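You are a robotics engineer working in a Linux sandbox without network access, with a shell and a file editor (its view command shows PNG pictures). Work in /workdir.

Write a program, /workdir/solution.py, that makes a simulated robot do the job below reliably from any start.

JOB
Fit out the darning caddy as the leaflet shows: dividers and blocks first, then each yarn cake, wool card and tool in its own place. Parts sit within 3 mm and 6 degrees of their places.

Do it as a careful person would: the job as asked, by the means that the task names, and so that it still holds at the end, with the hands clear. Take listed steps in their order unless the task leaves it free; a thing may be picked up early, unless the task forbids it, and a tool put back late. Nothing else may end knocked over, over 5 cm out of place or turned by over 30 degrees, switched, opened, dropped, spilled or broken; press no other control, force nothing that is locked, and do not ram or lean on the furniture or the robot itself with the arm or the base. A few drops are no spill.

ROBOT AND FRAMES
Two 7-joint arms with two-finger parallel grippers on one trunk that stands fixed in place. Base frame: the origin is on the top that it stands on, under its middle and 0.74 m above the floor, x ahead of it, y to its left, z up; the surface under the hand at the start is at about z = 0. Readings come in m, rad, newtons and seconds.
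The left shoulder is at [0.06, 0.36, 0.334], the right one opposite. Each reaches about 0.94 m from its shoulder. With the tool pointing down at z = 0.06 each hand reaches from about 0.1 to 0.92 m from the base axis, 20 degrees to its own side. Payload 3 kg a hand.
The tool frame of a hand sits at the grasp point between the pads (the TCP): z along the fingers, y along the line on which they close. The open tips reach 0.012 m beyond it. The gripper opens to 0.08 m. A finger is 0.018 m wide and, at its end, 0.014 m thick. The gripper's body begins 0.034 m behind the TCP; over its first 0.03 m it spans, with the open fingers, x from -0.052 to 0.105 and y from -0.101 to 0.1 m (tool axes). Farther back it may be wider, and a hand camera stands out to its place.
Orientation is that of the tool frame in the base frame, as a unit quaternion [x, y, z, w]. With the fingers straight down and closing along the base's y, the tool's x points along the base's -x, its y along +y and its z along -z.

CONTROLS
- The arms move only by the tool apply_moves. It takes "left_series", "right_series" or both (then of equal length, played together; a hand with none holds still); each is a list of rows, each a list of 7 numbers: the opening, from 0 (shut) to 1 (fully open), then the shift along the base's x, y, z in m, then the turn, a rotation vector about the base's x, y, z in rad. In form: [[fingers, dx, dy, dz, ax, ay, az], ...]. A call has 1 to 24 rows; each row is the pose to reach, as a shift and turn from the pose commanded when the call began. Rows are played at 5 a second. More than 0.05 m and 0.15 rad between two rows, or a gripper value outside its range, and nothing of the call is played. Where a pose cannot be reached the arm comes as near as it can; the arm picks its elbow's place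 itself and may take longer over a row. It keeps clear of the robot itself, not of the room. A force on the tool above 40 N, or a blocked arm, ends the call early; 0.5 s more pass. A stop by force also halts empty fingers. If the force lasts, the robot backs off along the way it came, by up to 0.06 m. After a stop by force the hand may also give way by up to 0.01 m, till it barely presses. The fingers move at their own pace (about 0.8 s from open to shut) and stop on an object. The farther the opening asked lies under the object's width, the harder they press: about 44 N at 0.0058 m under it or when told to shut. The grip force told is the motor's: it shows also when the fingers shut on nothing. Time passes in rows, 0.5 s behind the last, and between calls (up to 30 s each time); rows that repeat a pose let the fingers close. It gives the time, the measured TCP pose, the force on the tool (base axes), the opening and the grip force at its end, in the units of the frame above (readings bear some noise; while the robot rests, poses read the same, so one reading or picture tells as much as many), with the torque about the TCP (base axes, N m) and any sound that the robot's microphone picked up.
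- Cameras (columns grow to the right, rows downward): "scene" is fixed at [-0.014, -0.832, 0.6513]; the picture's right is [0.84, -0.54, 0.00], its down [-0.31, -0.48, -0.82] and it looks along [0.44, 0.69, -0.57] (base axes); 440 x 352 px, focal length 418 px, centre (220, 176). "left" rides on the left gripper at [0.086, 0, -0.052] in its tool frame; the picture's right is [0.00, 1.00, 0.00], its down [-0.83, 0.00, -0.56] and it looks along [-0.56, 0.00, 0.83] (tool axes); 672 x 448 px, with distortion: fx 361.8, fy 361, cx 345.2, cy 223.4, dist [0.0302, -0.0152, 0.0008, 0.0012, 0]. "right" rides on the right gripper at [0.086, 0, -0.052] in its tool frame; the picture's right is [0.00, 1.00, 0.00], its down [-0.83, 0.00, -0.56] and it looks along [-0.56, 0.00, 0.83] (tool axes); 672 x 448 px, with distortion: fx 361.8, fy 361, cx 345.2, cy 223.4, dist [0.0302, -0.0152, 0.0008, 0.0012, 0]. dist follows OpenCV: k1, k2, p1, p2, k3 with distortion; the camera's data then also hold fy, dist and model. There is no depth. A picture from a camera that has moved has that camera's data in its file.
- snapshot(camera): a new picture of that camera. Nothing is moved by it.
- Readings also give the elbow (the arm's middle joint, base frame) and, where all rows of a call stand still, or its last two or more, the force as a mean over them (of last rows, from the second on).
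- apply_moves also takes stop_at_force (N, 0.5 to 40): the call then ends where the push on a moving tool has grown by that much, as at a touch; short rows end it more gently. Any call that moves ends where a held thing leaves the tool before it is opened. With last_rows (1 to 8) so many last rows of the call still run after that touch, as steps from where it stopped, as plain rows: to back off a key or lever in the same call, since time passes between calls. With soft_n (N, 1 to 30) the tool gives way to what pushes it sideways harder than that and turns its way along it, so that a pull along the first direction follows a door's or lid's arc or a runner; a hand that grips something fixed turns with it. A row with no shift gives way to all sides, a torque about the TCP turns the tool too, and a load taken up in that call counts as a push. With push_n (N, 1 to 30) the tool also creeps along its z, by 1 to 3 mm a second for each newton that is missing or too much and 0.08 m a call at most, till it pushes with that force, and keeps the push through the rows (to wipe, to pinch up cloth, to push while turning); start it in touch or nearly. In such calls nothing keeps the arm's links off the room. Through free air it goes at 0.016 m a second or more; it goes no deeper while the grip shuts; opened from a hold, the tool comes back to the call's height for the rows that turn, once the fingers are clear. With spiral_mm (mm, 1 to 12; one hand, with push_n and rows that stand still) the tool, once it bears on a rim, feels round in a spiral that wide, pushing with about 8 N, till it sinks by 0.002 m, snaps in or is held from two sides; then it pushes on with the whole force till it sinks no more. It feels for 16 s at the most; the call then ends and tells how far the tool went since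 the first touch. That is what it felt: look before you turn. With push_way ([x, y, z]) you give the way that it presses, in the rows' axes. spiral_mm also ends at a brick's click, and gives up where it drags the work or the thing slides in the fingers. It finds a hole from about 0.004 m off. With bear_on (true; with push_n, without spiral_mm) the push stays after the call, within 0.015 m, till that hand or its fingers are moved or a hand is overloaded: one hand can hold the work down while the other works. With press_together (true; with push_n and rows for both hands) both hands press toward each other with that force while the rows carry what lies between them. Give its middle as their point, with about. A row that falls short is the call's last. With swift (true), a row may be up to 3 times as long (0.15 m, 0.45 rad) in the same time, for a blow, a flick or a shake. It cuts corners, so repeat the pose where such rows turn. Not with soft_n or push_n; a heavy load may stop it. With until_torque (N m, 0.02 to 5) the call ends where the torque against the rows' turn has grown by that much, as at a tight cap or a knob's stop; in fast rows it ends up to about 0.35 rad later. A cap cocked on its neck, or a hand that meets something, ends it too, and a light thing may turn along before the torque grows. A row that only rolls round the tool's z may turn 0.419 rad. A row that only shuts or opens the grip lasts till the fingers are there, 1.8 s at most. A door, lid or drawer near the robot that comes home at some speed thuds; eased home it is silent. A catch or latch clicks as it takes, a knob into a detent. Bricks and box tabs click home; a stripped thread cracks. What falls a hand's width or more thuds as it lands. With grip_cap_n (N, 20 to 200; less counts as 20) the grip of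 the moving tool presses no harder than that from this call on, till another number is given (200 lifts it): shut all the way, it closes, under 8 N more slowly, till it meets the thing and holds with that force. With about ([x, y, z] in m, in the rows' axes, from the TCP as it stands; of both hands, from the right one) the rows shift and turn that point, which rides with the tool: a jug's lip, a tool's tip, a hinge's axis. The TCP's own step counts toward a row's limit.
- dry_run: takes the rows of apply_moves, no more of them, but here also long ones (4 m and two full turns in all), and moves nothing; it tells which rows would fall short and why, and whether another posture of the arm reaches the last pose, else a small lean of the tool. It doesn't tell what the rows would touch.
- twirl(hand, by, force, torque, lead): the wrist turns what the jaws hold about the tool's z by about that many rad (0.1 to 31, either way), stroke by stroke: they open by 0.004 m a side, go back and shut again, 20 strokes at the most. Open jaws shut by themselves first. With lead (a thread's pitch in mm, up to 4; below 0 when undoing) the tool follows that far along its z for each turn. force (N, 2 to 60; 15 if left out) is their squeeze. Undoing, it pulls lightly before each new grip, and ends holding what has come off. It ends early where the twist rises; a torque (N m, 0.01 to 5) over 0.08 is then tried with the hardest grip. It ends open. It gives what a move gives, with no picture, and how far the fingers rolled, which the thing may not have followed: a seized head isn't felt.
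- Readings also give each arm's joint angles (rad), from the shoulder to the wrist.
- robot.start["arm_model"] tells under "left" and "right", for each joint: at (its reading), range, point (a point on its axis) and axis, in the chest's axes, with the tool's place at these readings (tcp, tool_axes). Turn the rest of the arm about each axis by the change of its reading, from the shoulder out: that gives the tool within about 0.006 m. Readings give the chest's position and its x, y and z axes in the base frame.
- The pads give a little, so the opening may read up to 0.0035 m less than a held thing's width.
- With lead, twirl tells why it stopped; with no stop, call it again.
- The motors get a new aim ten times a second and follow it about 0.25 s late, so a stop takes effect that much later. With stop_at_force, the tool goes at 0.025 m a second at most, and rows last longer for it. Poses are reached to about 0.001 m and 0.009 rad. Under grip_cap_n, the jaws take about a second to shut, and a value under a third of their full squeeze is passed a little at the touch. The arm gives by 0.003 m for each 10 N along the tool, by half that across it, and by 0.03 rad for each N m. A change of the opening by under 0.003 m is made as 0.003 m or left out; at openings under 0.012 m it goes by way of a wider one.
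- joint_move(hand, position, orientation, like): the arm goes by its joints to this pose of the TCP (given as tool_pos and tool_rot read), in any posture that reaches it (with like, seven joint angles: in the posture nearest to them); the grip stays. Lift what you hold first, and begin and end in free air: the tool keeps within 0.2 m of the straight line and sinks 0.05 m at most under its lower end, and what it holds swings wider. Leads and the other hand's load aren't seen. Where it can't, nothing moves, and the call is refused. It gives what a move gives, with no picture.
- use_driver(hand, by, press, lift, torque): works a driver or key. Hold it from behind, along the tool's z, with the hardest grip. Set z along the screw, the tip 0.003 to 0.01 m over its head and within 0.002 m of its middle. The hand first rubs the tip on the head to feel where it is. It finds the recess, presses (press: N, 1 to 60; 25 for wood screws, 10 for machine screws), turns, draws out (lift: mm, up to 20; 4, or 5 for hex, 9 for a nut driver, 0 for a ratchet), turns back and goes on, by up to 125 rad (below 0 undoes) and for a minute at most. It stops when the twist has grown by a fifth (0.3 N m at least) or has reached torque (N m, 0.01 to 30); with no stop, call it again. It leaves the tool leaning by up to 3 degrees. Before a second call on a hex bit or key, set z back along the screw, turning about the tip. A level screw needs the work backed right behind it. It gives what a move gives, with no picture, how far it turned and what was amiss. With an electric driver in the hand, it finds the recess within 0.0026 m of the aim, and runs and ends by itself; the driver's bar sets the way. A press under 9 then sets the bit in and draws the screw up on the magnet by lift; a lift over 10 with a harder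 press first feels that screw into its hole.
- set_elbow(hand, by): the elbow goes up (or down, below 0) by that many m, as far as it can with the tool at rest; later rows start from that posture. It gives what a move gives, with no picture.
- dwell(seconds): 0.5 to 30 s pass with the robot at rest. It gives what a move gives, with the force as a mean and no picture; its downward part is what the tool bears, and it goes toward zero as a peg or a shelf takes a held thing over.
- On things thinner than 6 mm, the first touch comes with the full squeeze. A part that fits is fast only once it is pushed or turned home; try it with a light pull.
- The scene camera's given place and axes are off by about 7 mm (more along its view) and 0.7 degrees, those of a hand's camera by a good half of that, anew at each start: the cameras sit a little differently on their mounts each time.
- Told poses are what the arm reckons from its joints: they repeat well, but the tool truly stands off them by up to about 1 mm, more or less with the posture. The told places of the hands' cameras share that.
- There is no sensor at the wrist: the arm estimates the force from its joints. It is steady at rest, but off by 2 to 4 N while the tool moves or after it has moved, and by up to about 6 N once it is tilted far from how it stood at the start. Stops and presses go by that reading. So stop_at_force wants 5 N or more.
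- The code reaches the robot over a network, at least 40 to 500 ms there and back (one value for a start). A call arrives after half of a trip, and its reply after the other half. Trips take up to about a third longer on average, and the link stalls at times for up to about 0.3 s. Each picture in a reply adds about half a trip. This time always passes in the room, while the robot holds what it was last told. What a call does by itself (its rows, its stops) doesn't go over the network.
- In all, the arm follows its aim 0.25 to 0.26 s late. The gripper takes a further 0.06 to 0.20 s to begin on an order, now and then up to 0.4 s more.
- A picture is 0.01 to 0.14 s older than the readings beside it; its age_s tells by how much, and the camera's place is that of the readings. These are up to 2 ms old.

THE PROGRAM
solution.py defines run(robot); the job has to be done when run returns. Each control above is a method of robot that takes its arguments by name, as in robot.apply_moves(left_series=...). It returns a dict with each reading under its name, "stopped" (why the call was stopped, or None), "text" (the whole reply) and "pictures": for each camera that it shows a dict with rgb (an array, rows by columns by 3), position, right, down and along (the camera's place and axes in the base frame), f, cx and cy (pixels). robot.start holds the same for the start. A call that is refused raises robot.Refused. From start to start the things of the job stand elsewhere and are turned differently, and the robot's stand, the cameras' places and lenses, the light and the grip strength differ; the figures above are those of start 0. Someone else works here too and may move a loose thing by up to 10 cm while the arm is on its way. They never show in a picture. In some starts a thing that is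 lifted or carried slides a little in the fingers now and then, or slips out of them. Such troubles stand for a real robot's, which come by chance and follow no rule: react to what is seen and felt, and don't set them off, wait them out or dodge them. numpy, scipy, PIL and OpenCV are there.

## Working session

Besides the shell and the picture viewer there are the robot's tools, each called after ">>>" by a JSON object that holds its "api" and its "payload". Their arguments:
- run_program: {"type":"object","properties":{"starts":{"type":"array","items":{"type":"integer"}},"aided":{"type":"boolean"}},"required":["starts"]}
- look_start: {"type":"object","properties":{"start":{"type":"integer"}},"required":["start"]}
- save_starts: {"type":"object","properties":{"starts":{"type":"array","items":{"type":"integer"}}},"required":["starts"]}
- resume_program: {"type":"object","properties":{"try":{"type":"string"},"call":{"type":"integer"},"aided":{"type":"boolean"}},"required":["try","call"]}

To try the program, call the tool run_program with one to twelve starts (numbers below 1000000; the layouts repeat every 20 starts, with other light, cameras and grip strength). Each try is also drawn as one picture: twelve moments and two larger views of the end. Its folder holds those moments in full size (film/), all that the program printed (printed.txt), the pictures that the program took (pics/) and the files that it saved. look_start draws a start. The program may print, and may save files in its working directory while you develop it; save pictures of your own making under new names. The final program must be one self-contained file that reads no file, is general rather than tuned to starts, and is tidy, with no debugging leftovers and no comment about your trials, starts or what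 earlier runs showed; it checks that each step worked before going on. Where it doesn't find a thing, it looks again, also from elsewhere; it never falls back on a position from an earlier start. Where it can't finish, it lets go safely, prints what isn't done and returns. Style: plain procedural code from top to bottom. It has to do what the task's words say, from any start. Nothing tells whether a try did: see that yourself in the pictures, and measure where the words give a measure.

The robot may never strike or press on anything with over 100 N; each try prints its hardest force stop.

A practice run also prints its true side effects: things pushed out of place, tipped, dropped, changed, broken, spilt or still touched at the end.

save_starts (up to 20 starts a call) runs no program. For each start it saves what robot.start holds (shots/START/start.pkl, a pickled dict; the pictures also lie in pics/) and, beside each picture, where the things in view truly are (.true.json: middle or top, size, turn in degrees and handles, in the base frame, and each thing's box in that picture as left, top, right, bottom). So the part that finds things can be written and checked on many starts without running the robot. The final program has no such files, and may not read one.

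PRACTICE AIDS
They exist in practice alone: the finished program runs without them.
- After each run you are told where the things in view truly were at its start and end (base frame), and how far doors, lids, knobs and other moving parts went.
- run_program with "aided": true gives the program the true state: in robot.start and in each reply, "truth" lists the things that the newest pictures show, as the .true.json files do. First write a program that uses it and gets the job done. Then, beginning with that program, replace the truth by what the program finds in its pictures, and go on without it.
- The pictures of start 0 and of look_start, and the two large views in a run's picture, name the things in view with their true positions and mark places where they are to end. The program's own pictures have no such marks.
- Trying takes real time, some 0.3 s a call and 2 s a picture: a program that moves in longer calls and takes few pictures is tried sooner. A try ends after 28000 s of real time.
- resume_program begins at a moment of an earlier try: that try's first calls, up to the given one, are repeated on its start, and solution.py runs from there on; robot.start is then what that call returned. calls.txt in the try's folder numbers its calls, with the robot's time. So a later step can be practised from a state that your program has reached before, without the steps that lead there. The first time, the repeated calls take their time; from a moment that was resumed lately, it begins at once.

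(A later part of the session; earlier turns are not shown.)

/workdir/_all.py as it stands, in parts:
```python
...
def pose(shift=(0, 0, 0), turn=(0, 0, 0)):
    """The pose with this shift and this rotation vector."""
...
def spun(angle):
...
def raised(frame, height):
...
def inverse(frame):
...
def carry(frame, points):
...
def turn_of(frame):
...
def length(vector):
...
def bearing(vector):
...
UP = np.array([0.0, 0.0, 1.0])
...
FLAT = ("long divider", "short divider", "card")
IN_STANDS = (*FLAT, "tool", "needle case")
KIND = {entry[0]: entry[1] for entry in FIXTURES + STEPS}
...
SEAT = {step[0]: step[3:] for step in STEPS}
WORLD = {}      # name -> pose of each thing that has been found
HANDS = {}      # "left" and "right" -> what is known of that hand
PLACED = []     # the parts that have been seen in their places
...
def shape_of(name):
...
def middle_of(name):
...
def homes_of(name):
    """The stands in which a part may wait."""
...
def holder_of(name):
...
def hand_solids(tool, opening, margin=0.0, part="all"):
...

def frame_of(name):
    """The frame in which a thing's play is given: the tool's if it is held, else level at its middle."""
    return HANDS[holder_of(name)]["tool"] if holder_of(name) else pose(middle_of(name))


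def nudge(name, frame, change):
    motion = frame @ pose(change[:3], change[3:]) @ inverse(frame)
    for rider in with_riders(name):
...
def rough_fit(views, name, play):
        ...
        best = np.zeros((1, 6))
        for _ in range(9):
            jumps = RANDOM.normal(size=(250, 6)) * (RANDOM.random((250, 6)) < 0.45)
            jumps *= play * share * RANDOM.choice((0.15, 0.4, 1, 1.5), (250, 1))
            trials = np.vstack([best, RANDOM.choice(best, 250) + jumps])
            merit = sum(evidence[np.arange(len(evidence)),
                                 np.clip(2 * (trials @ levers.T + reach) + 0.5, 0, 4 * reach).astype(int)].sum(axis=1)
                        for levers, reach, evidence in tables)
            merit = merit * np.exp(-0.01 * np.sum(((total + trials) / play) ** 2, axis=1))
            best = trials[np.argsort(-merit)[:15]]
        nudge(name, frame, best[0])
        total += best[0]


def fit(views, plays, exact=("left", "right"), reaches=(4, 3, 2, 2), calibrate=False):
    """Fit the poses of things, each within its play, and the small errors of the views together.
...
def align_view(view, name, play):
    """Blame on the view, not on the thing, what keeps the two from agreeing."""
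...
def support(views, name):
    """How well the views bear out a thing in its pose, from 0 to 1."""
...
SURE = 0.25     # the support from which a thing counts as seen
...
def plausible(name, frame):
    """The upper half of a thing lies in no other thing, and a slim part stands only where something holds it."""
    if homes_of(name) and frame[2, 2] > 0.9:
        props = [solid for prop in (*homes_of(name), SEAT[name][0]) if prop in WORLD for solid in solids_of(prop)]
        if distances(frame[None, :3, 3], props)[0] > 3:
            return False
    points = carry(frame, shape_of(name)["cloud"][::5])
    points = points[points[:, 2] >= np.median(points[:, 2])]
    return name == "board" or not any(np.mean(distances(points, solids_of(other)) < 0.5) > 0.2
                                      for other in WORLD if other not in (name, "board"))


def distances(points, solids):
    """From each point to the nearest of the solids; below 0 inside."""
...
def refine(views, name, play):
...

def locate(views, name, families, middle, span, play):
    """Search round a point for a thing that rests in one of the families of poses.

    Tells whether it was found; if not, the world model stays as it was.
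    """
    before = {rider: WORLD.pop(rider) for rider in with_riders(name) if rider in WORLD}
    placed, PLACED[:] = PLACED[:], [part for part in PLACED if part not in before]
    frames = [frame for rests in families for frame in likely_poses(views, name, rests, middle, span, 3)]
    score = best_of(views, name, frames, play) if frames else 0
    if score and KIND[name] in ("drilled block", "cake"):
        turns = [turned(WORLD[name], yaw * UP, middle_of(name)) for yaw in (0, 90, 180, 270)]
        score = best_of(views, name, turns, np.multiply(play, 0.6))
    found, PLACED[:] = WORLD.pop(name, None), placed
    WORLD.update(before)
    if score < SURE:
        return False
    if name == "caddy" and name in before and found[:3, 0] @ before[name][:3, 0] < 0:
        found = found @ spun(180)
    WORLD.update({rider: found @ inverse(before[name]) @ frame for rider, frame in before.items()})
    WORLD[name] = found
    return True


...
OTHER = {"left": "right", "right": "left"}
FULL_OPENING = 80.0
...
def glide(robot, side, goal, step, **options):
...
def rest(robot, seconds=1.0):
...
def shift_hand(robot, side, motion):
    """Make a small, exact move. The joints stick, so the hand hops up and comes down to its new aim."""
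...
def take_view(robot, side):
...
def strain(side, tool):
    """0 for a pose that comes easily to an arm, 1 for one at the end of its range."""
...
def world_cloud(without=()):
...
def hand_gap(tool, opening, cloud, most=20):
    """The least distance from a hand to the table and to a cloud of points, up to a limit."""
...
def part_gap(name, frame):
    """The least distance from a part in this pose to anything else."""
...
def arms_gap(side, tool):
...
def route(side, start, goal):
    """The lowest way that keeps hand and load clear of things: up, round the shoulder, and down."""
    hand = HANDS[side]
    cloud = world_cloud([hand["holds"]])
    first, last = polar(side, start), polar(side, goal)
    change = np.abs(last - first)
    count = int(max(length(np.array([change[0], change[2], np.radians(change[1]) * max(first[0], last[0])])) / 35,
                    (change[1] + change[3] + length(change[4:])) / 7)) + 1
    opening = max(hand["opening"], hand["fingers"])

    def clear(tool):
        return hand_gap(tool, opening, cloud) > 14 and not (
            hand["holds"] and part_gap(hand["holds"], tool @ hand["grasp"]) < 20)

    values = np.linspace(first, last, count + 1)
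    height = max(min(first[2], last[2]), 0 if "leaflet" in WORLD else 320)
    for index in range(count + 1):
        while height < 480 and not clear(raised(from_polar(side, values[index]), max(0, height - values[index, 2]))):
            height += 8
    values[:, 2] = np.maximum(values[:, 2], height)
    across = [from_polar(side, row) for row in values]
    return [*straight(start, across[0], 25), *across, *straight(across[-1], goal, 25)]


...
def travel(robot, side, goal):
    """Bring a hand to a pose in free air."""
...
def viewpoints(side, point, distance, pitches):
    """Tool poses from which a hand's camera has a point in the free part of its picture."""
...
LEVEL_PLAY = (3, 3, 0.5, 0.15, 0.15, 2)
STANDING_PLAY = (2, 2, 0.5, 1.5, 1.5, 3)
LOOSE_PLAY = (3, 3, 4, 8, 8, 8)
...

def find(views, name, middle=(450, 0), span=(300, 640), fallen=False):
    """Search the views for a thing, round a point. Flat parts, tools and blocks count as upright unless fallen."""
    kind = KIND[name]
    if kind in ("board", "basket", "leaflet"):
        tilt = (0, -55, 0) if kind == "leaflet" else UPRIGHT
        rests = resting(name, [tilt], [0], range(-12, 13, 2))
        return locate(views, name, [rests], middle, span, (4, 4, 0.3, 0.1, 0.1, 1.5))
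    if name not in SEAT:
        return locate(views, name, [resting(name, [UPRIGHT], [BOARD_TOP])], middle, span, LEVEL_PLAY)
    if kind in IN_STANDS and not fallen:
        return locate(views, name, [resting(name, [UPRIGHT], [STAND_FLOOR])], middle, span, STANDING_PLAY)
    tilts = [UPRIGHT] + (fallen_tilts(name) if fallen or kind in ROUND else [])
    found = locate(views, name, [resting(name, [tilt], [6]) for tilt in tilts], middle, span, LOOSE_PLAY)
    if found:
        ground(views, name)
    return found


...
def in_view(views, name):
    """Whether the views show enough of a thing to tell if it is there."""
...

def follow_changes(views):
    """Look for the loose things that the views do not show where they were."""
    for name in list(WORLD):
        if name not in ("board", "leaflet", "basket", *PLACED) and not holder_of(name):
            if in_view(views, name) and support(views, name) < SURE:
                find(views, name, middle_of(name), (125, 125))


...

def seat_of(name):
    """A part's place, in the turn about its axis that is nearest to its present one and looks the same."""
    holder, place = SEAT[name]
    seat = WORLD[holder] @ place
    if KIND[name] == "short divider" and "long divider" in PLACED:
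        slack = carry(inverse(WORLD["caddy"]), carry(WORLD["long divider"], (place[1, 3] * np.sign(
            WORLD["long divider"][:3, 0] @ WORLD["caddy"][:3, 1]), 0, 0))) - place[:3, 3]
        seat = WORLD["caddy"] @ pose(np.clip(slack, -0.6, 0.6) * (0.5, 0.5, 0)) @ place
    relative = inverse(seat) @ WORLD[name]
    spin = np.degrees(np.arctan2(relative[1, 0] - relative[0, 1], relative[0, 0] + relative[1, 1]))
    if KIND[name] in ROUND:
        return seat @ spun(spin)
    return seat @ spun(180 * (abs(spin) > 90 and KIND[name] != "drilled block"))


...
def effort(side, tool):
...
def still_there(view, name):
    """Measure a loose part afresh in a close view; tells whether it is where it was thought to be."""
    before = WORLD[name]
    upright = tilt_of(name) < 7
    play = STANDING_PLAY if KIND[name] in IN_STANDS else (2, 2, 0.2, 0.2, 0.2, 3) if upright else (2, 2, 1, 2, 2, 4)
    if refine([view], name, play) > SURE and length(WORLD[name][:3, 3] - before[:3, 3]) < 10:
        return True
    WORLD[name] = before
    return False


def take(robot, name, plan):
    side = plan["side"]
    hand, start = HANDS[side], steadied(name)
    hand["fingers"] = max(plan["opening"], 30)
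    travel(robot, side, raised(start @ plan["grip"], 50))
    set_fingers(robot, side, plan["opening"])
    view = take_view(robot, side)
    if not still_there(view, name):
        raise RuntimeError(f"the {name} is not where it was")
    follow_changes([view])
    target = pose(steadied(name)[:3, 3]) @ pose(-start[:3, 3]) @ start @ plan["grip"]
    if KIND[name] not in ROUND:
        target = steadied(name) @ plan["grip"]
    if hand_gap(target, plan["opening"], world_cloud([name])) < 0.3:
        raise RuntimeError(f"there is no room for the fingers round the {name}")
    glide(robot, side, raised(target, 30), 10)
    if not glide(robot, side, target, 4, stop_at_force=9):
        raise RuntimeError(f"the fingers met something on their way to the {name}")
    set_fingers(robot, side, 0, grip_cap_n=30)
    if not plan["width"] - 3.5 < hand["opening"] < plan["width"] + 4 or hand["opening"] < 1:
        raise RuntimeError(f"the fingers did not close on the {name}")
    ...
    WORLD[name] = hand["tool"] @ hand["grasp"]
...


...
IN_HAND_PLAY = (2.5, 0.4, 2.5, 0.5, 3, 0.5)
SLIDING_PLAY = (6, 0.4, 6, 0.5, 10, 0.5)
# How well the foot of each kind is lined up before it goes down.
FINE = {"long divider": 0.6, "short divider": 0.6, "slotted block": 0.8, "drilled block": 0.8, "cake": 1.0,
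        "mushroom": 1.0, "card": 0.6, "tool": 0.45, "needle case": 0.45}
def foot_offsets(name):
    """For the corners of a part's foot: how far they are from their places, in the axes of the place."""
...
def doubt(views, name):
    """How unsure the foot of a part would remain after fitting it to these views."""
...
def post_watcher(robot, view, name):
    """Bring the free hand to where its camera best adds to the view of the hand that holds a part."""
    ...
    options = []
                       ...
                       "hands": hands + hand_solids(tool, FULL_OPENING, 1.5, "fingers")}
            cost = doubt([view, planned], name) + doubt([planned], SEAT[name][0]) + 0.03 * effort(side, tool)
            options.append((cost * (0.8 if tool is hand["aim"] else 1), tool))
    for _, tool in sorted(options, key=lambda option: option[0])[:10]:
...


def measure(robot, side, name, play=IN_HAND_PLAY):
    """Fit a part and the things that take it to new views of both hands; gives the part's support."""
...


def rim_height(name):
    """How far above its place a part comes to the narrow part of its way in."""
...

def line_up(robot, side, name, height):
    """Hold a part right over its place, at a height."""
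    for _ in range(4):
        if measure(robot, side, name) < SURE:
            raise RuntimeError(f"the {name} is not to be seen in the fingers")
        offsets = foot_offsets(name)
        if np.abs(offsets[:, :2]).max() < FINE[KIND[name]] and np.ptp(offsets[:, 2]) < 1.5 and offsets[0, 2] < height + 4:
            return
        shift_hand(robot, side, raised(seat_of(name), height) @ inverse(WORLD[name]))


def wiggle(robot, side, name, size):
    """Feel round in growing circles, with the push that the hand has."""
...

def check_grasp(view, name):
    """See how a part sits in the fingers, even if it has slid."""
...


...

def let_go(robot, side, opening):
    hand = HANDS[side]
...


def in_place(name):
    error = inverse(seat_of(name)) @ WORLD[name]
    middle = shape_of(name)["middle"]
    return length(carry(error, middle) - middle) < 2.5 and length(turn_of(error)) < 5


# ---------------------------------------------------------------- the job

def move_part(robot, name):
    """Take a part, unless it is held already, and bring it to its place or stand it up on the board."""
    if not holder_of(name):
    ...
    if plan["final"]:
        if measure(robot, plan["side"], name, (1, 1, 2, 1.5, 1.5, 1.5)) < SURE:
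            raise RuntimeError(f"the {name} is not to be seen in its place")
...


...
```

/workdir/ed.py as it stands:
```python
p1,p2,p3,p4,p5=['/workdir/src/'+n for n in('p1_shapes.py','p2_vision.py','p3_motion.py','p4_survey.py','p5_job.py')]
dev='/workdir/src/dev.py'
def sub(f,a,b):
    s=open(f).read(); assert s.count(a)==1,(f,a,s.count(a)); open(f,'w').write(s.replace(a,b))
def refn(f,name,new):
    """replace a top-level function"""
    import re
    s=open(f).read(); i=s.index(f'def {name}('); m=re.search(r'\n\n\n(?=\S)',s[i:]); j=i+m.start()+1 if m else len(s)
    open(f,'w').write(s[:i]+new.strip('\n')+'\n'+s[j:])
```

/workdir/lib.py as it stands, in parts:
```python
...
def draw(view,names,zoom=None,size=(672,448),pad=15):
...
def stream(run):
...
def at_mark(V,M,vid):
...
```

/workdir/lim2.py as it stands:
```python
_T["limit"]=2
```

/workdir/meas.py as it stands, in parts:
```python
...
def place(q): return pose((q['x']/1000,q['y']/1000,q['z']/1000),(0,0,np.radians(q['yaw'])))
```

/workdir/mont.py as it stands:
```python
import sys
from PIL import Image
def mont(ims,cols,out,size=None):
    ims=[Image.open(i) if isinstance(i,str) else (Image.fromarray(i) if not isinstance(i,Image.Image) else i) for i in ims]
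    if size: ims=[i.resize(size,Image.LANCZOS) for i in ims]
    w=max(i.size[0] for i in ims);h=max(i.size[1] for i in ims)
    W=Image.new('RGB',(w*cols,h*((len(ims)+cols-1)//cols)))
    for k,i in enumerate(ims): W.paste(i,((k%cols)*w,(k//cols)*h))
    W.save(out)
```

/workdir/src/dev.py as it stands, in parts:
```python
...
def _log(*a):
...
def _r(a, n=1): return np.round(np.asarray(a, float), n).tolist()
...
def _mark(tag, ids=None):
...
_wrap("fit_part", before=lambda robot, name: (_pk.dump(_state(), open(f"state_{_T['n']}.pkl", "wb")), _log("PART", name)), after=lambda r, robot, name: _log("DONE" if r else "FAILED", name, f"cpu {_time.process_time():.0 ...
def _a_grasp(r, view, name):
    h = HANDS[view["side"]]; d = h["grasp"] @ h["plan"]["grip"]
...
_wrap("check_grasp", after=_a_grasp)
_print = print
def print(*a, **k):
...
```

View /workdir/v/a.png

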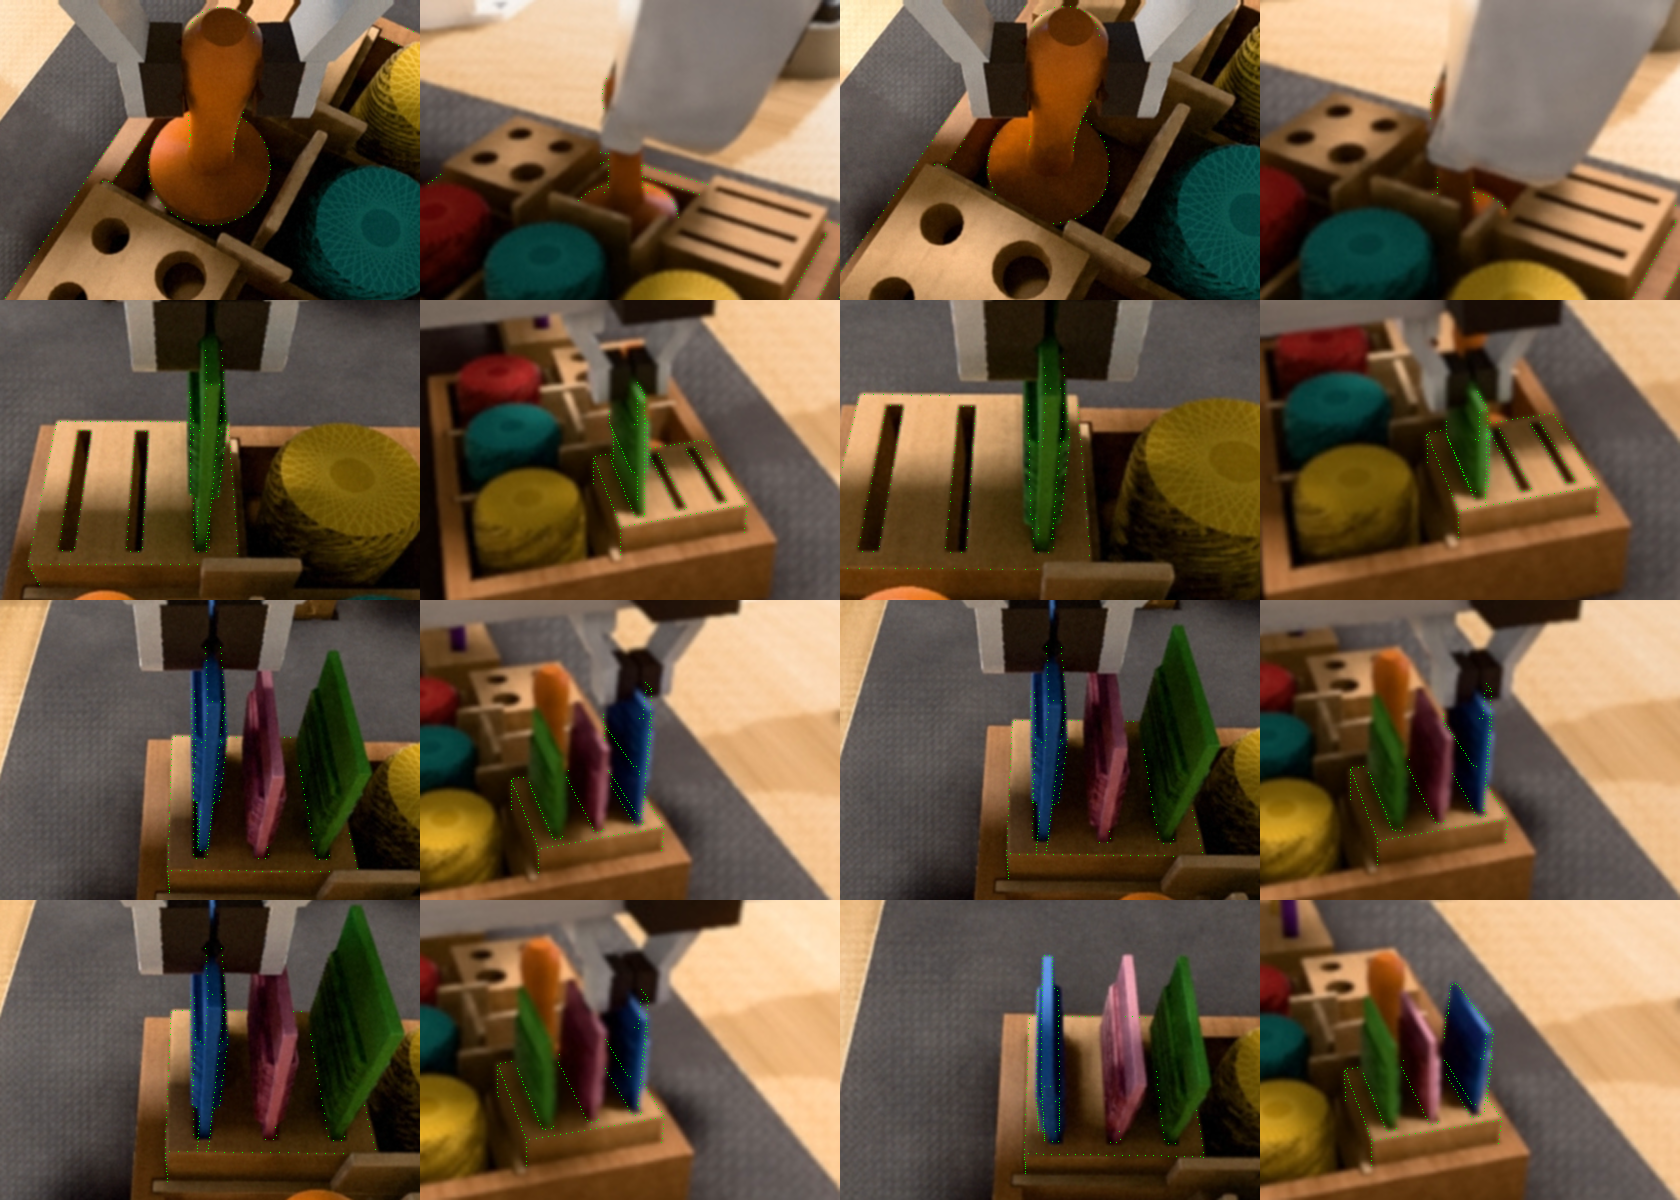

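```bash
cd /workdir; cat > t4.py <<'EOF'
from lib import *
V,M=stream('014_start4');out=[]
for a in (48,49,50,72,73):
    m,vs=at_mark(V,M,a);name=m['tag'].split(' ',1)[1]
    out+=[draw(v,[name],[name],size=(400,480),pad=10) for v in vs]
m,vs=at_mark(V,M,60)
out+=[draw(v,['green card'],['green card'],size=(400,480),pad=10) for v in vs]
mont(out,4,'v/a.png',(400,480))
m,vs=at_mark(V,M,50);name='green card';view=vs[0];side='left';holder=HANDS['right'];hand=HANDS[side];cloud=world_cloud()
point = (WORLD[name][:3, 3] + seat_of(name)[:3, 3]) / 2 + 15 * UP
hands = hand_solids(holder["tool"], holder["opening"], 1.5)
for tool in [*viewpoints(side, point, 290, (-25, -10)), *viewpoints(side, point, 350, (-25,))]:
    c=(tool@hand['mount'])[:3,3]
    if strain(side,tool)<0.8 and -120<bearing(c-point)<120:
        planned = {**view, "side": side, "told": tool @ hand["mount"], "error": np.eye(4),"hands": hands + hand_solids(tool, FULL_OPENING, 1.5, "fingers")}
        if arms_gap(side,tool)>10: print(f'az {bearing(c-point):.0f} z {c[2]:.0f} strain {strain(side,tool):.2f} arms {arms_gap(side,tool):.0f} gap {hand_gap(tool,80,cloud):.0f} doubt {doubt([view,planned],name):.3f} {doubt([planned],"slotted block"):.3f}')
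EOF
python3 t4.py
```

```text
az -30 z 236 strain 0.32 arms 12 gap 20 doubt 0.718 2.555
az 45 z 236 strain 0.00 arms 21 gap 20 doubt 0.708 2.373
az 60 z 236 strain 0.00 arms 30 gap 20 doubt 0.706 2.249
az 75 z 236 strain 0.34 arms 32 gap 20 doubt 0.773 2.127
az -45 z 270 strain 0.56 arms 14 gap 20 doubt 0.824 2.772
az -30 z 270 strain 0.34 arms 65 gap 20 doubt 0.774 2.839
az -15 z 270 strain 0.11 arms 64 gap 20 doubt 0.680 2.916
az 0 z 270 strain 0.00 arms 64 gap 20 doubt 0.716 3.067
az 15 z 270 strain 0.00 arms 63 gap 20 doubt 0.684 2.781
az 30 z 270 strain 0.00 arms 69 gap 20 doubt 0.749 2.741
az 45 z 270 strain 0.00 arms 79 gap 20 doubt 0.787 2.682
az 60 z 270 strain 0.00 arms 80 gap 20 doubt 0.798 2.579
az 75 z 270 strain 0.25 arms 82 gap 20 doubt 0.821 2.477
```

View /workdir/v/a.png

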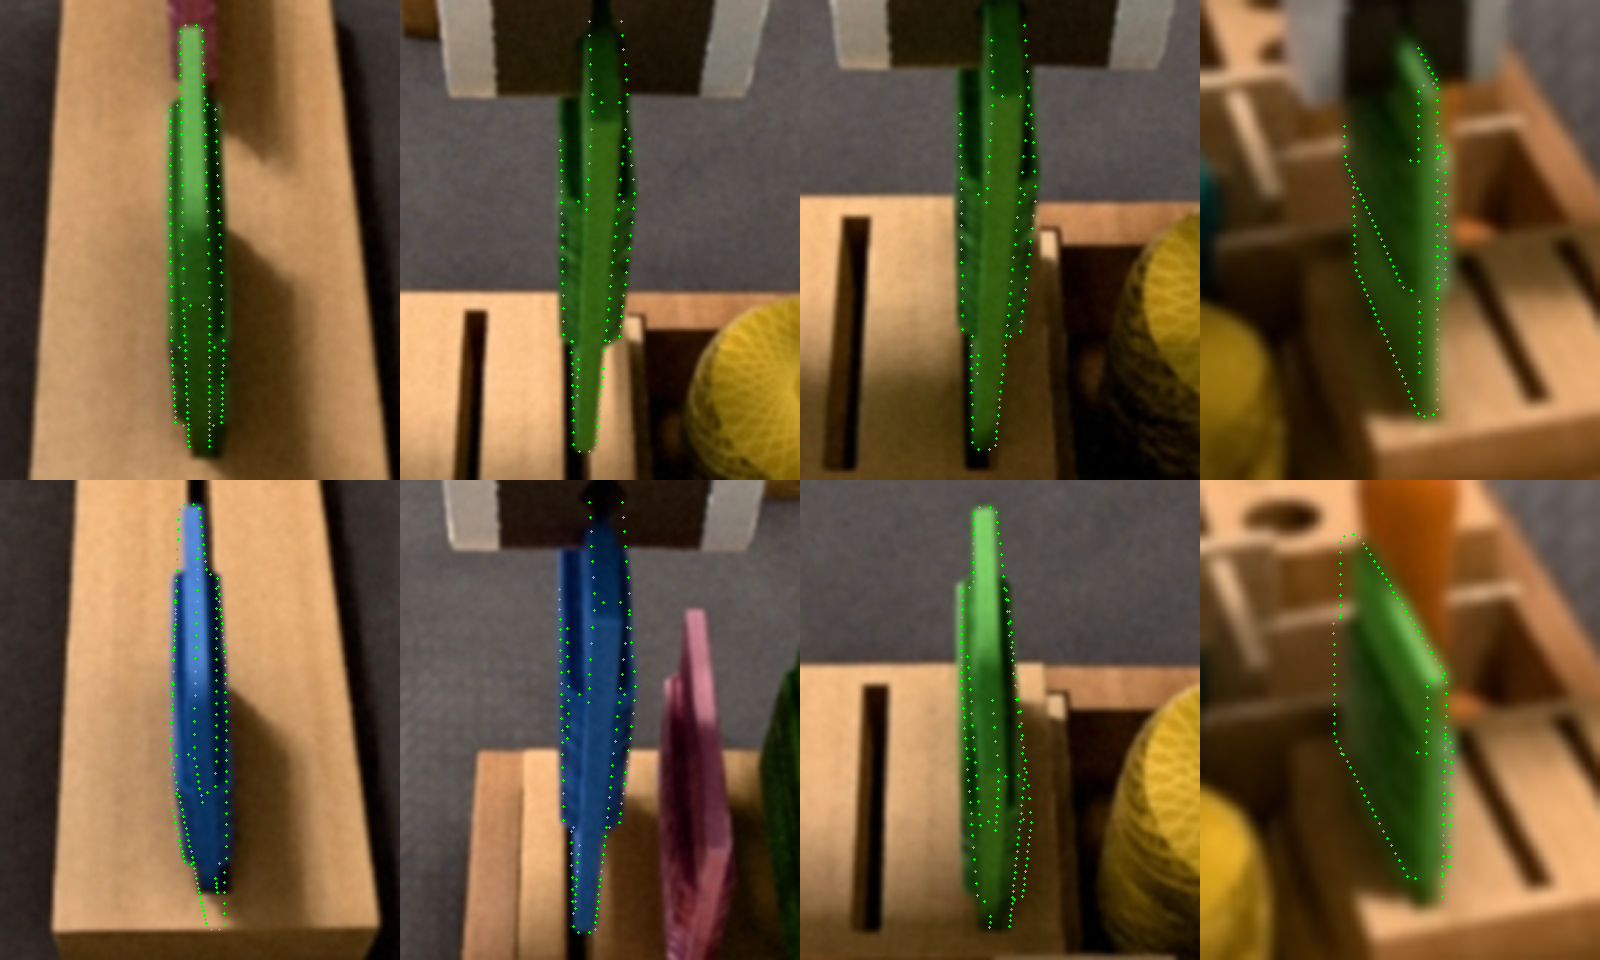

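```bash
cd /workdir; python3 - <<'EOF'
from ed import *
refn(p2,'frame_of','''
def frame_of(name):
    """The frame in which a thing's play is given: the tool's if it is held, else level at its middle."""
    if holder_of(name):
        return HANDS[holder_of(name)]["tool"]
    return pose(middle_of(name)) @ spun(bearing(WORLD[name][:3, 0]))
''')
sub(p2,'np.exp(-0.01 * np.sum(((total + trials) / play) ** 2, axis=1))','np.exp(-0.02 * np.sum(((total + trials) / play) ** 2, axis=1))')
sub(p2,'''def locate(views, name, families, middle, span, play):''','''def locate(views, name, families, middle, span, play, least):''')
sub(p2,'    if score < SURE:\n        return False','    if score < least:\n        return False')
sub(p2,'''        if distances(frame[None, :3, 3], props)[0] > 3:
            return False
''','''        if distances(frame[None, :3, 3], props)[0] > 3:
            return False
        asides = [carry(inverse(WORLD[home]), frame[:3, 3]) for home in homes_of(name) if home != "rack"]
        if any(5 < abs(x) < 30 and abs(y) < 96 for x, y, _ in asides):
            return False
''')
sub(p4,'span=(300, 640), fallen=False):','span=(300, 640), fallen=False, least=SURE):')
sub(p4,'(4, 4, 0.3, 0.1, 0.1, 1.5))','(4, 4, 0.3, 0.1, 0.1, 1.5), least)')
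sub(p4,'middle, span, LEVEL_PLAY)','middle, span, LEVEL_PLAY, least)')
sub(p4,'middle, span, STANDING_PLAY)','middle, span, STANDING_PLAY, least)')
sub(p4,'middle, span, LOOSE_PLAY)','middle, span, LOOSE_PLAY, least)')
refn(p4,'follow_changes','''
def follow_changes(views, names):
    """Look for those of the loose things that the views do not show where they were."""
    for name in names:
        if name in WORLD and name not in PLACED and not holder_of(name) and in_view(views, name):
            known = dict(WORLD)
            gone = support(views, name) < SURE and refine(views, name, STANDING_PLAY) < SURE
            WORLD.update(known)
            if gone:
                find(views, name, middle_of(name), (125, 125), least=1.8 * SURE)
''')
sub(p4,'    follow_changes(views)\n','    follow_changes(views, ["caddy", "rack", "first stand", "second stand", *SEAT])\n')
sub(p5,'    follow_changes([view])\n','    follow_changes([view], [other for other in SEAT if KIND[other] not in IN_STANDS])\n')
sub(p5,'''    play = STANDING_PLAY if KIND[name] in IN_STANDS else (2, 2, 0.2, 0.2, 0.2, 3) if upright else (2, 2, 1, 2, 2, 4)
''','''    play = ((2, 2, 1, 2, 2, 4) if not upright else (0.7, 2, 0.2, 2, 0.2, 2) if KIND[name] in FLAT
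            else (1.5, 1.5, 0.2, 1, 1, 3) if KIND[name] in IN_STANDS else (2, 2, 0.2, 0.2, 0.2, 3))
''')
sub(p5,'''            cost = doubt([view, planned], name) + doubt([planned], SEAT[name][0]) + 0.03 * effort(side, tool)
            options.append((cost * (0.8 if tool is hand["aim"] else 1), tool))''','''            cost = doubt([view, planned], name) + 0.1 * doubt([planned], "caddy") + 0.03 * effort(side, tool)
            options.append((cost * (0.92 if tool is hand["aim"] else 1), tool))''')
sub(p5,'''    point = (WORLD[name][:3, 3] + seat_of(name)[:3, 3]) / 2 + 15 * UP''','''    point = (WORLD[name][:3, 3] + seat_of(name)[:3, 3]) / 2 + 5 * UP''')
refn(p5,'measure','''
def measure(robot, side, name, *plays):
    """Fit a part and the things that take it to new views of both hands; gives the part's support."""
    views = [take_view(robot, side), take_view(robot, OTHER[side])]
    if in_view(views[1:], "caddy"):
        align_view(views[1], "caddy", (1.2, 1.2, 1, 0.1, 0.1, 0.3))
    settle(views, name, plays)
    plays = {"caddy": (1.5, 1.5, 0.8, 0.15, 0.15, 0.7), name: plays[0]}
    if SEAT[name][0] != "caddy":
        plays[SEAT[name][0]] = (0.5, 0.5, 0.2, 0.2, 0.2, 0.7)
    elif KIND[name] == "short divider":
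        plays["long divider"] = (0.3, 0.3, 0.2, 0.5, 0.5, 0.2)
    fit(views, plays, exact=(side,))
    if HANDS[side]["holds"]:
        HANDS[side]["grasp"] = inverse(HANDS[side]["tool"]) @ WORLD[name]
    return support(views, name)
''')
sub(p5,'def measure(','''def settle(views, name, plays):
    """Fit a part within the first of the plays, or within another one if that suits much better."""
    frame, results = WORLD[name], []
    for play in plays:
        WORLD[name] = frame
        results.append((refine(views, name, play) - 0.08 * bool(results), WORLD[name]))
    WORLD[name] = max(results, key=lambda result: result[0])[1]


def measure(''')
sub(p5,'''SLIDING_PLAY = (6, 0.4, 6, 0.5, 10, 0.5)
''','''SLIDING_PLAYS = (IN_HAND_PLAY, (6, 0.4, 6, 0.5, 4, 0.5), (4, 0.4, 4, 0.5, 12, 0.5))
TRACKING_PLAY = (0.8, 0.3, 0.8, 0.3, 1.5, 0.3)
SEATED_PLAY = (1.5, 1.5, 1.5, 2.5, 2.5, 0.7)
''')
refn(p5,'line_up','''
def line_up(robot, side, name, height):
    """Hold a part right over its place, at a height."""
    for attempt in range(4):
        shift_hand(robot, side, raised(seat_of(name), height) @ inverse(WORLD[name]))
        if measure(robot, side, name, TRACKING_PLAY if attempt else IN_HAND_PLAY) < 0.8 * SURE:
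            raise RuntimeError(f"the {name} is not to be seen in the fingers")
        offsets = foot_offsets(name)
        if np.abs(offsets[:, :2]).max() < FINE[KIND[name]] and np.ptp(offsets[:, 2]) < 1.5:
            return
''')
s=open(p5).read()
i=s.index('def check_grasp(');j=s.index('def let_go(')
s=s[:i]+'''def lower(robot, side, name, height, step, **options):
    glide(robot, side, raised(HANDS[side]["aim"], height - foot_offsets(name)[:, 2].mean()), step, **options)


def enter(robot, side, name, rim):
    """Lower a part that is lined up past the rim of its place; tells whether it was seen to go in."""
    lower(robot, side, name, rim - 3, 0.8)
    for size in (0, 1.0, 1.6):
        if size:
            wiggle(robot, side, name, size)
        rest(robot, 0.5)
        measure(robot, side, name, TRACKING_PLAY, IN_HAND_PLAY)
        if foot_offsets(name)[:, 2].max() < rim - 1.2:
            return True
    return False


def sink(robot, side, name, height):
    """Lower a part that has gone in to a height over its place; tells whether it got there."""
    for size in (0, 1.0, 1.6):
        if size:
            glide(robot, side, raised(HANDS[side]["aim"], -2), 1)
            wiggle(robot, side, name, size)
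            rest(robot, 0.5)
            measure(robot, side, name, TRACKING_PLAY, IN_HAND_PLAY)
        lower(robot, side, name, height, 2, stop_at_force=8)
        if foot_offsets(name)[:, 2].mean() < height + 2.5:
            return True
    return False


def insert(robot, name, plan):
    side, hand = plan["side"], HANDS[plan["side"]]
    goal, rim = seat_of(name, plan["goal"]), rim_height(name)
    travel(robot, side, raised(goal, rim + 22) @ inverse(hand["grasp"]))
    rest(robot)
    view = take_view(robot, side)
    if refine([view], "caddy", (2, 2, 0.3, 0.05, 0.05, 1)) < SURE:
        raise RuntimeError("the caddy is not where it was")
    post_watcher(robot, view, name)
    for _ in range(3):
        if measure(robot, side, name, *SLIDING_PLAYS) < 0.8 * SURE:
            raise RuntimeError(f"the {name} is not to be seen in the fingers")
        glide(robot, side, raised(seat_of(name), rim + 10) @ inverse(hand["grasp"]), 3)
        line_up(robot, side, name, rim + 3)
        if enter(robot, side, name, rim) and sink(robot, side, name, plan["drop"]):
            return
        lower(robot, side, name, rim + 12, 3)
        rest(robot)
    raise RuntimeError(f"the {name} does not go into its place")


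def set_down(robot, name, goal):
    side = holder_of(name)
    hand = HANDS[side]
    travel(robot, side, raised(goal @ inverse(hand["grasp"]), 35))
    rest(robot)
    settle([take_view(robot, side)], name, SLIDING_PLAYS)
    hand["grasp"] = inverse(hand["tool"]) @ WORLD[name]
    glide(robot, side, raised(goal @ inverse(hand["grasp"]), 22), 4)
    glide(robot, side, raised(hand["aim"], -26), 1.5, stop_at_force=6)


'''+s[j:]
open(p5,'w').write(s)
sub(p5,'''def seat_of(name):
    """A part's place, in the turn about its axis that is nearest to its present one and looks the same."""''','''def seat_of(name, frame=None):
    """A part's place, in that turn about its axis which looks the same and is nearest to its pose."""''')
sub(p5,'''    relative = inverse(seat) @ WORLD[name]
''','''    relative = inverse(seat) @ (WORLD[name] if frame is None else frame)
''')
refn(p5,'in_place','''
def in_place(name):
    """Cakes and the mushroom have room to stand off; all else is right once it is down in its place."""
    error = inverse(seat_of(name)) @ WORLD[name]
    middle = shape_of(name)["middle"]
    offset = carry(error, middle) - middle
    roomy = KIND[name] in ("cake", "mushroom")
    return (length(offset[:2]) < (2.4 if roomy else 4.5) and offset[2] < 2.8
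            and length(turn_of(error)) < (5 if roomy else 8))
''')
sub(p5,'name, (1, 1, 2, 1.5, 1.5, 1.5)) < SURE:','name, SEATED_PLAY) < 0.8 * SURE:')
sub(p3,'''        return hand_gap(tool, opening, cloud) > 14 and not (
            hand["holds"] and part_gap(hand["holds"], tool @ hand["grasp"]) < 20)
''','''        return hand_gap(tool, opening, cloud) > 14 and not (
            hand["holds"] and part_gap(hand["holds"], tool @ hand["grasp"]) < 18)
''')
sub(p3,'''    height = max(min(first[2], last[2]), 0 if "leaflet" in WORLD else 320)
''','''    hanging = carry(hand["grasp"], shape_of(hand["holds"])["cloud"])[:, 2].max() if hand["holds"] else 12
    height = max(min(first[2], last[2]), 320 * ("leaflet" not in WORLD), (100 + hanging) * (count > 2))
''')
d=open(dev).read()
i=d.index('def _a_grasp');j=d.index('_print = print')
d=d[:i]+'''_settle = settle
def settle(views, name, plays):
    f = WORLD[name]; _settle(views, name, plays); d = inverse(f) @ WORLD[name]
    if plays == SLIDING_PLAYS: _log(f"  grasp v{views[0]['id']} s={support(views, name):.2f} moved {_r(d[:3,3])} {_r(turn_of(d))}")
    if len(views) == 1: _mark("grasp " + name, [views[0]["id"]])
'''+d[j:]
open(dev,'w').write(d)
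EOF
ls runs/014_start4; python3 build.py runs/014_start4/state_477.pkl lim2.py; head -3 runs/014_start4/calls.txt; tail -1 runs/014_start4/calls.txt
```

```text
calls.txt
film
film.png
pics
printed.txt
solution.py
state_316.pkl
state_355.pkl
state_393.pkl
state_427.pkl
state_477.pkl
state_521.pkl
state_549.pkl
trace.txt
views.pkl
1710 lines
1 4.8 s apply_moves
2 9.2 s apply_moves
3 12.5 s apply_moves
643 993.6 s snapshot
```

```bash
cd /workdir; python3 build.py lim2.py
```

```text
1698 lines
```

>>> {"api": "run_program", "payload": {"starts": [6,7,9]}}

```text
start 6: the program ran to its end; ended at 1092 s after 552 calls; force stops 0; side effects: dc card pink is still touched; picture: runs/015_start6/film.png
truly, at the start (base frame, m): long divider middle [0.328, 0.26, 0.039], turned -90.0 degrees; short divider middle [0.29, 0.26, 0.038], turned -90.0 degrees; short divider middle [0.252, 0.26, 0.038], turned -90.0 degrees; yarn cake middle [0.511, 0.341, 0.033], turned -88.0 degrees; yarn cake middle [0.502, 0.262, 0.033], turned 103.0 degrees; yarn cake middle [0.37, 0.119, 0.033], turned 118.0 degrees; slotted block middle [0.454, 0.074, 0.031], turned 146.0 degrees; drilled block middle [0.45, -0.08, 0.031], turned -90.0 degrees; small darning mushroom middle [0.297, -0.543, 0.042], turned -27.0 degrees; darning wool card middle [0.424, -0.351, 0.044], turned -90.0 degrees; darning wool card middle [0.424, -0.219, 0.044], turned -90.0 degrees; darning wool card middle [0.424, -0.285, 0.044], turned -90.0 degrees; short loom pick middle [0.295, -0.336, 0.058], turned -90.0 degrees; short crochet hook middle [0.295, -0.204, 0.058], turned -90.0 degrees; latch hook middle [0.295, -0.292, 0.058], turned -90.0 degrees; needle case middle [0.295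, -0.248, 0.05], turned -90.0 degrees
truly, at the end (base frame, m): long divider middle [0.305, -0.03, 0.043], turned -90.0 degrees; short divider middle [0.305, 0.0, 0.042], turned 0.0 degrees; short divider middle [0.305, -0.06, 0.042], turned 0.0 degrees; yarn cake middle [0.337, 0.029, 0.041], turned 175.0 degrees; yarn cake middle [0.336, -0.031, 0.041], turned 1.0 degrees; yarn cake middle [0.337, -0.09, 0.041], turned 163.0 degrees; slotted block middle [0.273, 0.03, 0.039], turned 90.0 degrees; drilled block middle [0.272, -0.091, 0.039], turned -90.0 degrees; small darning mushroom middle [0.273, -0.031, 0.059], turned 132.0 degrees; darning wool card middle [0.406, -0.351, 0.044], turned -94.0 degrees; darning wool card middle [0.273, 0.03, 0.094], turned -90.0 degrees; darning wool card middle [0.294, 0.03, 0.072], turned -90.0 degrees; short loom pick middle [0.295, -0.336, 0.058], turned -90.0 degrees; short crochet hook middle [0.295, -0.204, 0.058], turned -90.0 degrees; latch hook middle [0.295, -0.292, 0.058], turned -90.0 degrees; needle case middle [0.295, -0.248, 0.05], turned -90.0 degrees
Trouble with the left short divider: there is no room for the fingers round the left short divider.
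Trouble with the pink card: the pink card is not to be seen in the fingers.
ble with the {name}: {error}.")
    ~~~~~^^^^^^^^^^^^^^^^^^^^^^^^^^^^^^^^^^^^^^
  File "solution.py", line 1688, in print
    if _T[key] >= _T.get("limit", 4): raise KeyError("too many troubles")
                                      ^^^^^^^^^^^^^^^^^^^^^^^^^^^^^^^^^^^
KeyError: 'too many troubles'

start 7: the program ran to its end; ended at 1191 s after 711 calls; force stops 0; side effects: none; picture: runs/015_start7/film.png
truly, at the start (base frame, m): long divider middle [0.328, 0.26, 0.039], turned -90.0 degrees; short divider middle [0.29, 0.26, 0.038], turned -90.0 degrees; short divider middle [0.252, 0.26, 0.038], turned -90.0 degrees; yarn cake middle [0.497, 0.379, 0.033], turned -63.0 degrees; yarn cake middle [0.455, 0.295, 0.033], turned 159.0 degrees; yarn cake middle [0.453, 0.161, 0.033], turned -121.0 degrees; slotted block middle [0.471, 0.084, 0.031], turned -83.0 degrees; drilled block middle [0.433, -0.065, 0.031], turned 89.0 degrees; small darning mushroom middle [0.504, -0.388, 0.051], turned -19.0 degrees; darning wool card middle [0.424, -0.351, 0.044], turned -90.0 degrees; darning wool card middle [0.424, -0.219, 0.044], turned -90.0 degrees; darning wool card middle [0.424, -0.285, 0.044], turned -90.0 degrees; short loom pick middle [0.295, -0.336, 0.058], turned -90.0 degrees; short crochet hook middle [0.295, -0.204, 0.058], turned -90.0 degrees; latch hook middle [0.295, -0.292, 0.058], turned -90.0 degrees; needle case middle [0.295, -0.248, 0.05], turned -90.0 degrees
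truly, at the end (base frame, m): long divider middle [0.305, -0.03, 0.043], turned -90.0 degrees; short divider middle [0.306, -0.06, 0.042], turned 0.0 degrees; short divider middle [0.305, 0.0, 0.042], turned -180.0 degrees; yarn cake middle [0.337, 0.03, 0.041], turned -160.0 degrees; yarn cake middle [0.337, -0.03, 0.041], turned 47.0 degrees; yarn cake middle [0.337, -0.089, 0.041], turned -84.0 degrees; slotted block middle [0.274, 0.031, 0.039], turned -90.0 degrees; drilled block middle [0.273, -0.091, 0.039], turned -90.0 degrees; small darning mushroom middle [0.272, -0.03, 0.059], turned 60.0 degrees; darning wool card middle [0.255, 0.031, 0.072], turned -90.0 degrees; darning wool card middle [0.276, 0.031, 0.072], turned -90.0 degrees; darning wool card middle [0.295, 0.031, 0.072], turned -90.0 degrees; short loom pick middle [0.287, -0.104, 0.08], turned -90.0 degrees; short crochet hook middle [0.259, -0.078, 0.08], turned -89.0 degrees; latch hook middle [0.259, -0.104, 0.08], turned -89.0 degrees; needle case middle [0.286, -0.078, 0.072], turned -90.0 degrees
All parts are in their places.

start 9: the program ran to its end; ended at 1208 s after 629 calls; force stops 0; side effects: dc card pink is still touched; picture: runs/015_start9/film.png
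truly, at the start (base frame, m): long divider middle [0.378, 0.31, 0.039], turned -90.0 degrees; short divider middle [0.34, 0.31, 0.038], turned -90.0 degrees; short divider middle [0.302, 0.31, 0.038], turned -90.0 degrees; yarn cake middle [0.439, 0.281, 0.033], turned -146.0 degrees; yarn cake middle [0.515, 0.378, 0.033], turned -132.0 degrees; yarn cake middle [0.465, 0.19, 0.033], turned -22.0 degrees; slotted block middle [0.473, 0.111, 0.031], turned 167.0 degrees; drilled block middle [0.486, -0.015, 0.031], turned 10.0 degrees; small darning mushroom middle [0.363, -0.374, 0.051], turned 144.0 degrees; darning wool card middle [0.473, -0.301, 0.044], turned -90.0 degrees; darning wool card middle [0.473, -0.169, 0.044], turned -90.0 degrees; darning wool card middle [0.473, -0.235, 0.044], turned -90.0 degrees; short loom pick middle [0.345, -0.286, 0.058], turned -90.0 degrees; short crochet hook middle [0.345, -0.154, 0.058], turned -90.0 degrees; latch hook middle [0.345, -0.242, 0.058], turned -90.0 degrees; needle case middle [0.345, -0.198, 0.05], turned -90.0 degrees
truly, at the end (base frame, m): long divider middle [0.355, 0.02, 0.043], turned -90.0 degrees; short divider middle [0.355, -0.01, 0.042], turned 0.0 degrees; short divider middle [0.355, 0.05, 0.042], turned 0.0 degrees; yarn cake middle [0.388, 0.08, 0.041], turned 130.0 degrees; yarn cake middle [0.386, 0.02, 0.041], turned 101.0 degrees; yarn cake middle [0.385, -0.039, 0.041], turned 17.0 degrees; slotted block middle [0.323, 0.08, 0.039], turned 90.0 degrees; drilled block middle [0.322, -0.04, 0.039], turned -91.0 degrees; small darning mushroom middle [0.323, 0.02, 0.059], turned -104.0 degrees; darning wool card middle [0.472, -0.301, 0.044], turned -90.0 degrees; darning wool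 card middle [0.323, 0.081, 0.09], turned -89.0 degrees; darning wool card middle [0.34, 0.081, 0.072], turned -90.0 degrees; short loom pick middle [0.345, -0.286, 0.058], turned -90.0 degrees; short crochet hook middle [0.345, -0.154, 0.058], turned -90.0 degrees; latch hook middle [0.345, -0.242, 0.058], turned -90.0 degrees; needle case middle [0.345, -0.198, 0.05], turned -90.0 degrees
Trouble with the pink card: the pink card is not to be seen in the fingers.
ble with the {name}: {error}.")
    ~~~~~^^^^^^^^^^^^^^^^^^^^^^^^^^^^^^^^^^^^^^
  File "solution.py", line 1688, in print
    if _T[key] >= _T.get("limit", 4): raise KeyError("too many troubles")
                                      ^^^^^^^^^^^^^^^^^^^^^^^^^^^^^^^^^^^
KeyError: 'too many troubles'
```

```bash
cd /workdir; python3 tr.py $(ls runs | tail -3) | cut -c1-300
```

```text
== 015_start6
58 long divider | R c1.8 52/1.5 32/0.8 34/0.3 27/0.5 0/0.5
98 left short divider | R c3.0 
   !104 there is no room for the fingers round the left short divider.
   <left short divider True [288.2 258.1 13.0 yaw 89.9 tilt 0.2] 0.92> R c3.8 p10 G[3.7,0.9,0.5][0.0,0.1,-0.2]s0.83 52/3.1 33/0.5 28/0.4 0/0.3
161 right short divider | R c1.8 G[3.6,0.7,0.3][0.2,0.1,-0.2]s0.87 53/3.7 33/1.2 32/0.4 27/0.5 0/0.7
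202 slotted block | L c0.9 70/4.0 52/0.5 46/0.9 0/0.4
238 drilled block | R c1.3 72/1.4 52/0.7 46/0.8 0/0.8
274 teal cake | L c1.1 49/1.2 29/0.3 20/0.5 -1/0.6
309 red cake | L c1.3 G[1.1,0.3,-2.6][2.4,-0.1,-0.1]s0.63 45/0.6 28/0.6 22/0.9 -1/0.4
341 yellow cake | L c0.9 47/1.3 28/0.2 22/0.2 W 0/0.6 -0/0.7
382 mushroom | R c1.2 p20 42/1.3 25/1.0(s0.26) 25/0.9(s0.26) 18/1.2(s0.2) 1/2.5 R c0.0 42/0.8 26/0.9 18/0.8 W 2/0.4 1/0.5
460 green card | R c0.4 42/1.5 23/0.4 17/0.3 -1/1.4
RuntimeError: the pink card is not to be seen in the fingers
During handling of the above exception, another exception occurred:
Traceback (most recent call last):
KeyError: 'too many troubles'
498 pink card | R c2.6 d4 G[-1.9,-1.4,-0.5][-0.2,0.1,-0.4]s0.20 42/0.9(s0.21) 24/0.3(s0.1) 
   !519 the pink card is not to be seen in the fingers.
   G[0.3,0.3,1.0][0.1,0.6,-0.0]s0.32 43/1.1(s0.31) 24/1.7(s0.19) 
   !552 the pink card is not to be seen in the fingers.
   552 1091s END cpu 120.137878785
== 015_start7
58 long divider | R c1.7 53/0.3 33/0.3 28/0.5 0/0.4
94 left short divider | R c3.0 52/0.8 33/0.6 33/0.9 33/0.8 33/0.5 27/0.7 0/0.4
141 right short divider | R c1.8 53/2.0 33/0.3 27/0.5 0/0.5
177 slotted block | L c0.8 71/1.1 52/0.4 46/0.2 0/0.4
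213 drilled block | R c1.7 71/0.3 51/0.4 45/0.8 0/0.6
251 teal cake | L c1.0 49/1.6 28/0.1 22/0.5 -1/0.3
287 red cake | L c1.2 G[1.5,0.2,2.8][0.3,-1.9,-0.0]s0.62 49/1.0 29/1.0 19/0.9 -1/1.3
319 yellow cake | L c0.9 49/0.2 28/0.7 22/0.7 -1/0.7
354 mushroom | R c0.0 G[-4.8,-6.9,-10.0][-2.8,1.9,0.2]s0.38 33/6.6 23/0.3(s0.32) 18/0.2(s0.3) 1/2.4 R c0.0 44/0.5 24/0.5 19/1.2 1/1.2
419 green card | R c0.4 42/1.7 22/0.9 23/0.5 18/0.7 -2/0.6
461 pink card | R c2.6 d4 43/1.2 23/0.2(s0.23) 17/0.4(s0.19) -0/0.5(s0.27)
493 blue card | R c4.0 d11 43/1.4 24/0.5 18/1.3 -1/1.7
532 latch hook | L c2.1 p10 G[1.0,1.9,2.7][0.2,-0.1,-0.1]s0.68 48/4.7 26/0.5 27/0.3 20/0.1 -0/0.3
579 crochet hook | L c1.4 48/2.9 27/1.0 27/0.8 27/0.3 22/0.5 -1/0.1
625 loom pick | R c2.3 p30 G[-0.4,0.8,3.0][0.4,0.3,-0.1]s0.66 48/1.3 27/0.4 21/0.4(s0.22) -0/0.8
661 needle case | L c2.0 G[-0.0,-0.1,2.7][0.2,-0.1,0.1]s0.69 48/2.2 26/0.7 27/0.7 26/0.4 21/0.1 -2/0.3 
   !711 All parts are in their places.
   711 1191s END cpu 175.944131169
== 015_start9
   find latch hook False   v 0 6
   find latch hook False   v 14 2
   find latch hook False   v 16 2
   find crochet hook False   v 0 6
   find crochet hook False   v 18 2
   find crochet hook False   v 20 2
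   find crochet hook False   v 0 6
   find crochet hook False   v 22 8
   find crochet hook False   v 22 8
   find loom pick False   v 0 6
   find loom pick False   v 30 2
   find loom pick False   v 32 2
   find loom pick False   v 0 6
   find loom pick False   v 34 8
   find loom pick False   v 34 8
   find needle case False   v 0 6
   find needle case False   v 42 2
   find needle case False   v 44 2
   find needle case False   v 0 6
204 long divider | L c1.8 52/0.6 32/1.0 33/1.1 33/0.2 27/0.8 -0/0.4
247 left short divider | R c3.4 52/1.2 33/0.6 27/0.2 -0/0.1
284 right short divider | R c1.9 52/1.7 33/0.4 27/0.1 -0/0.3
320 slotted block | L c1.7 70/1.0 50/0.7 45/0.3 0/0.5
356 drilled block | R c1.0 71/0.7 52/0.9 52/0.3 46/0.3 -0/0.5
397 teal cake | L c0.9 48/0.7 28/0.8 20/0.9 -1/0.5
433 red cake | L c1.0 46/0.6 28/0.7 22/0.7 -1/2.5
465 yellow cake | L c1.4 48/0.2 25/1.1 28/0.7 22/0.5 -1/1.3
498 mushroom | R c1.2 p20 40/1.9 22/0.7 16/0.4 1/0.2
537 green card | R c0.4 40/1.7 23/0.4 17/0.5 0/3.9
RuntimeError: the pink card is not to be seen in the fingers
During handling of the above exception, another exception occurred:
Traceback (most recent call last):
KeyError: 'too many troubles'
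575 pink card | R c3.9 d11 G[-0.1,-0.4,-0.4][0.1,0.2,0.4]s0.28 42/0.9(s0.27) 23/0.5(s0.17) 
   !596 the pink card is not to be seen in the fingers.
   G[-1.0,0.0,0.0][0.1,-0.0,-0.3]s0.22 42/1.5(s0.22) 24/0.7(s0.16) 
   !629 the pink card is not to be seen in the fingers.
   629 1207s END cpu 124.36888044
```

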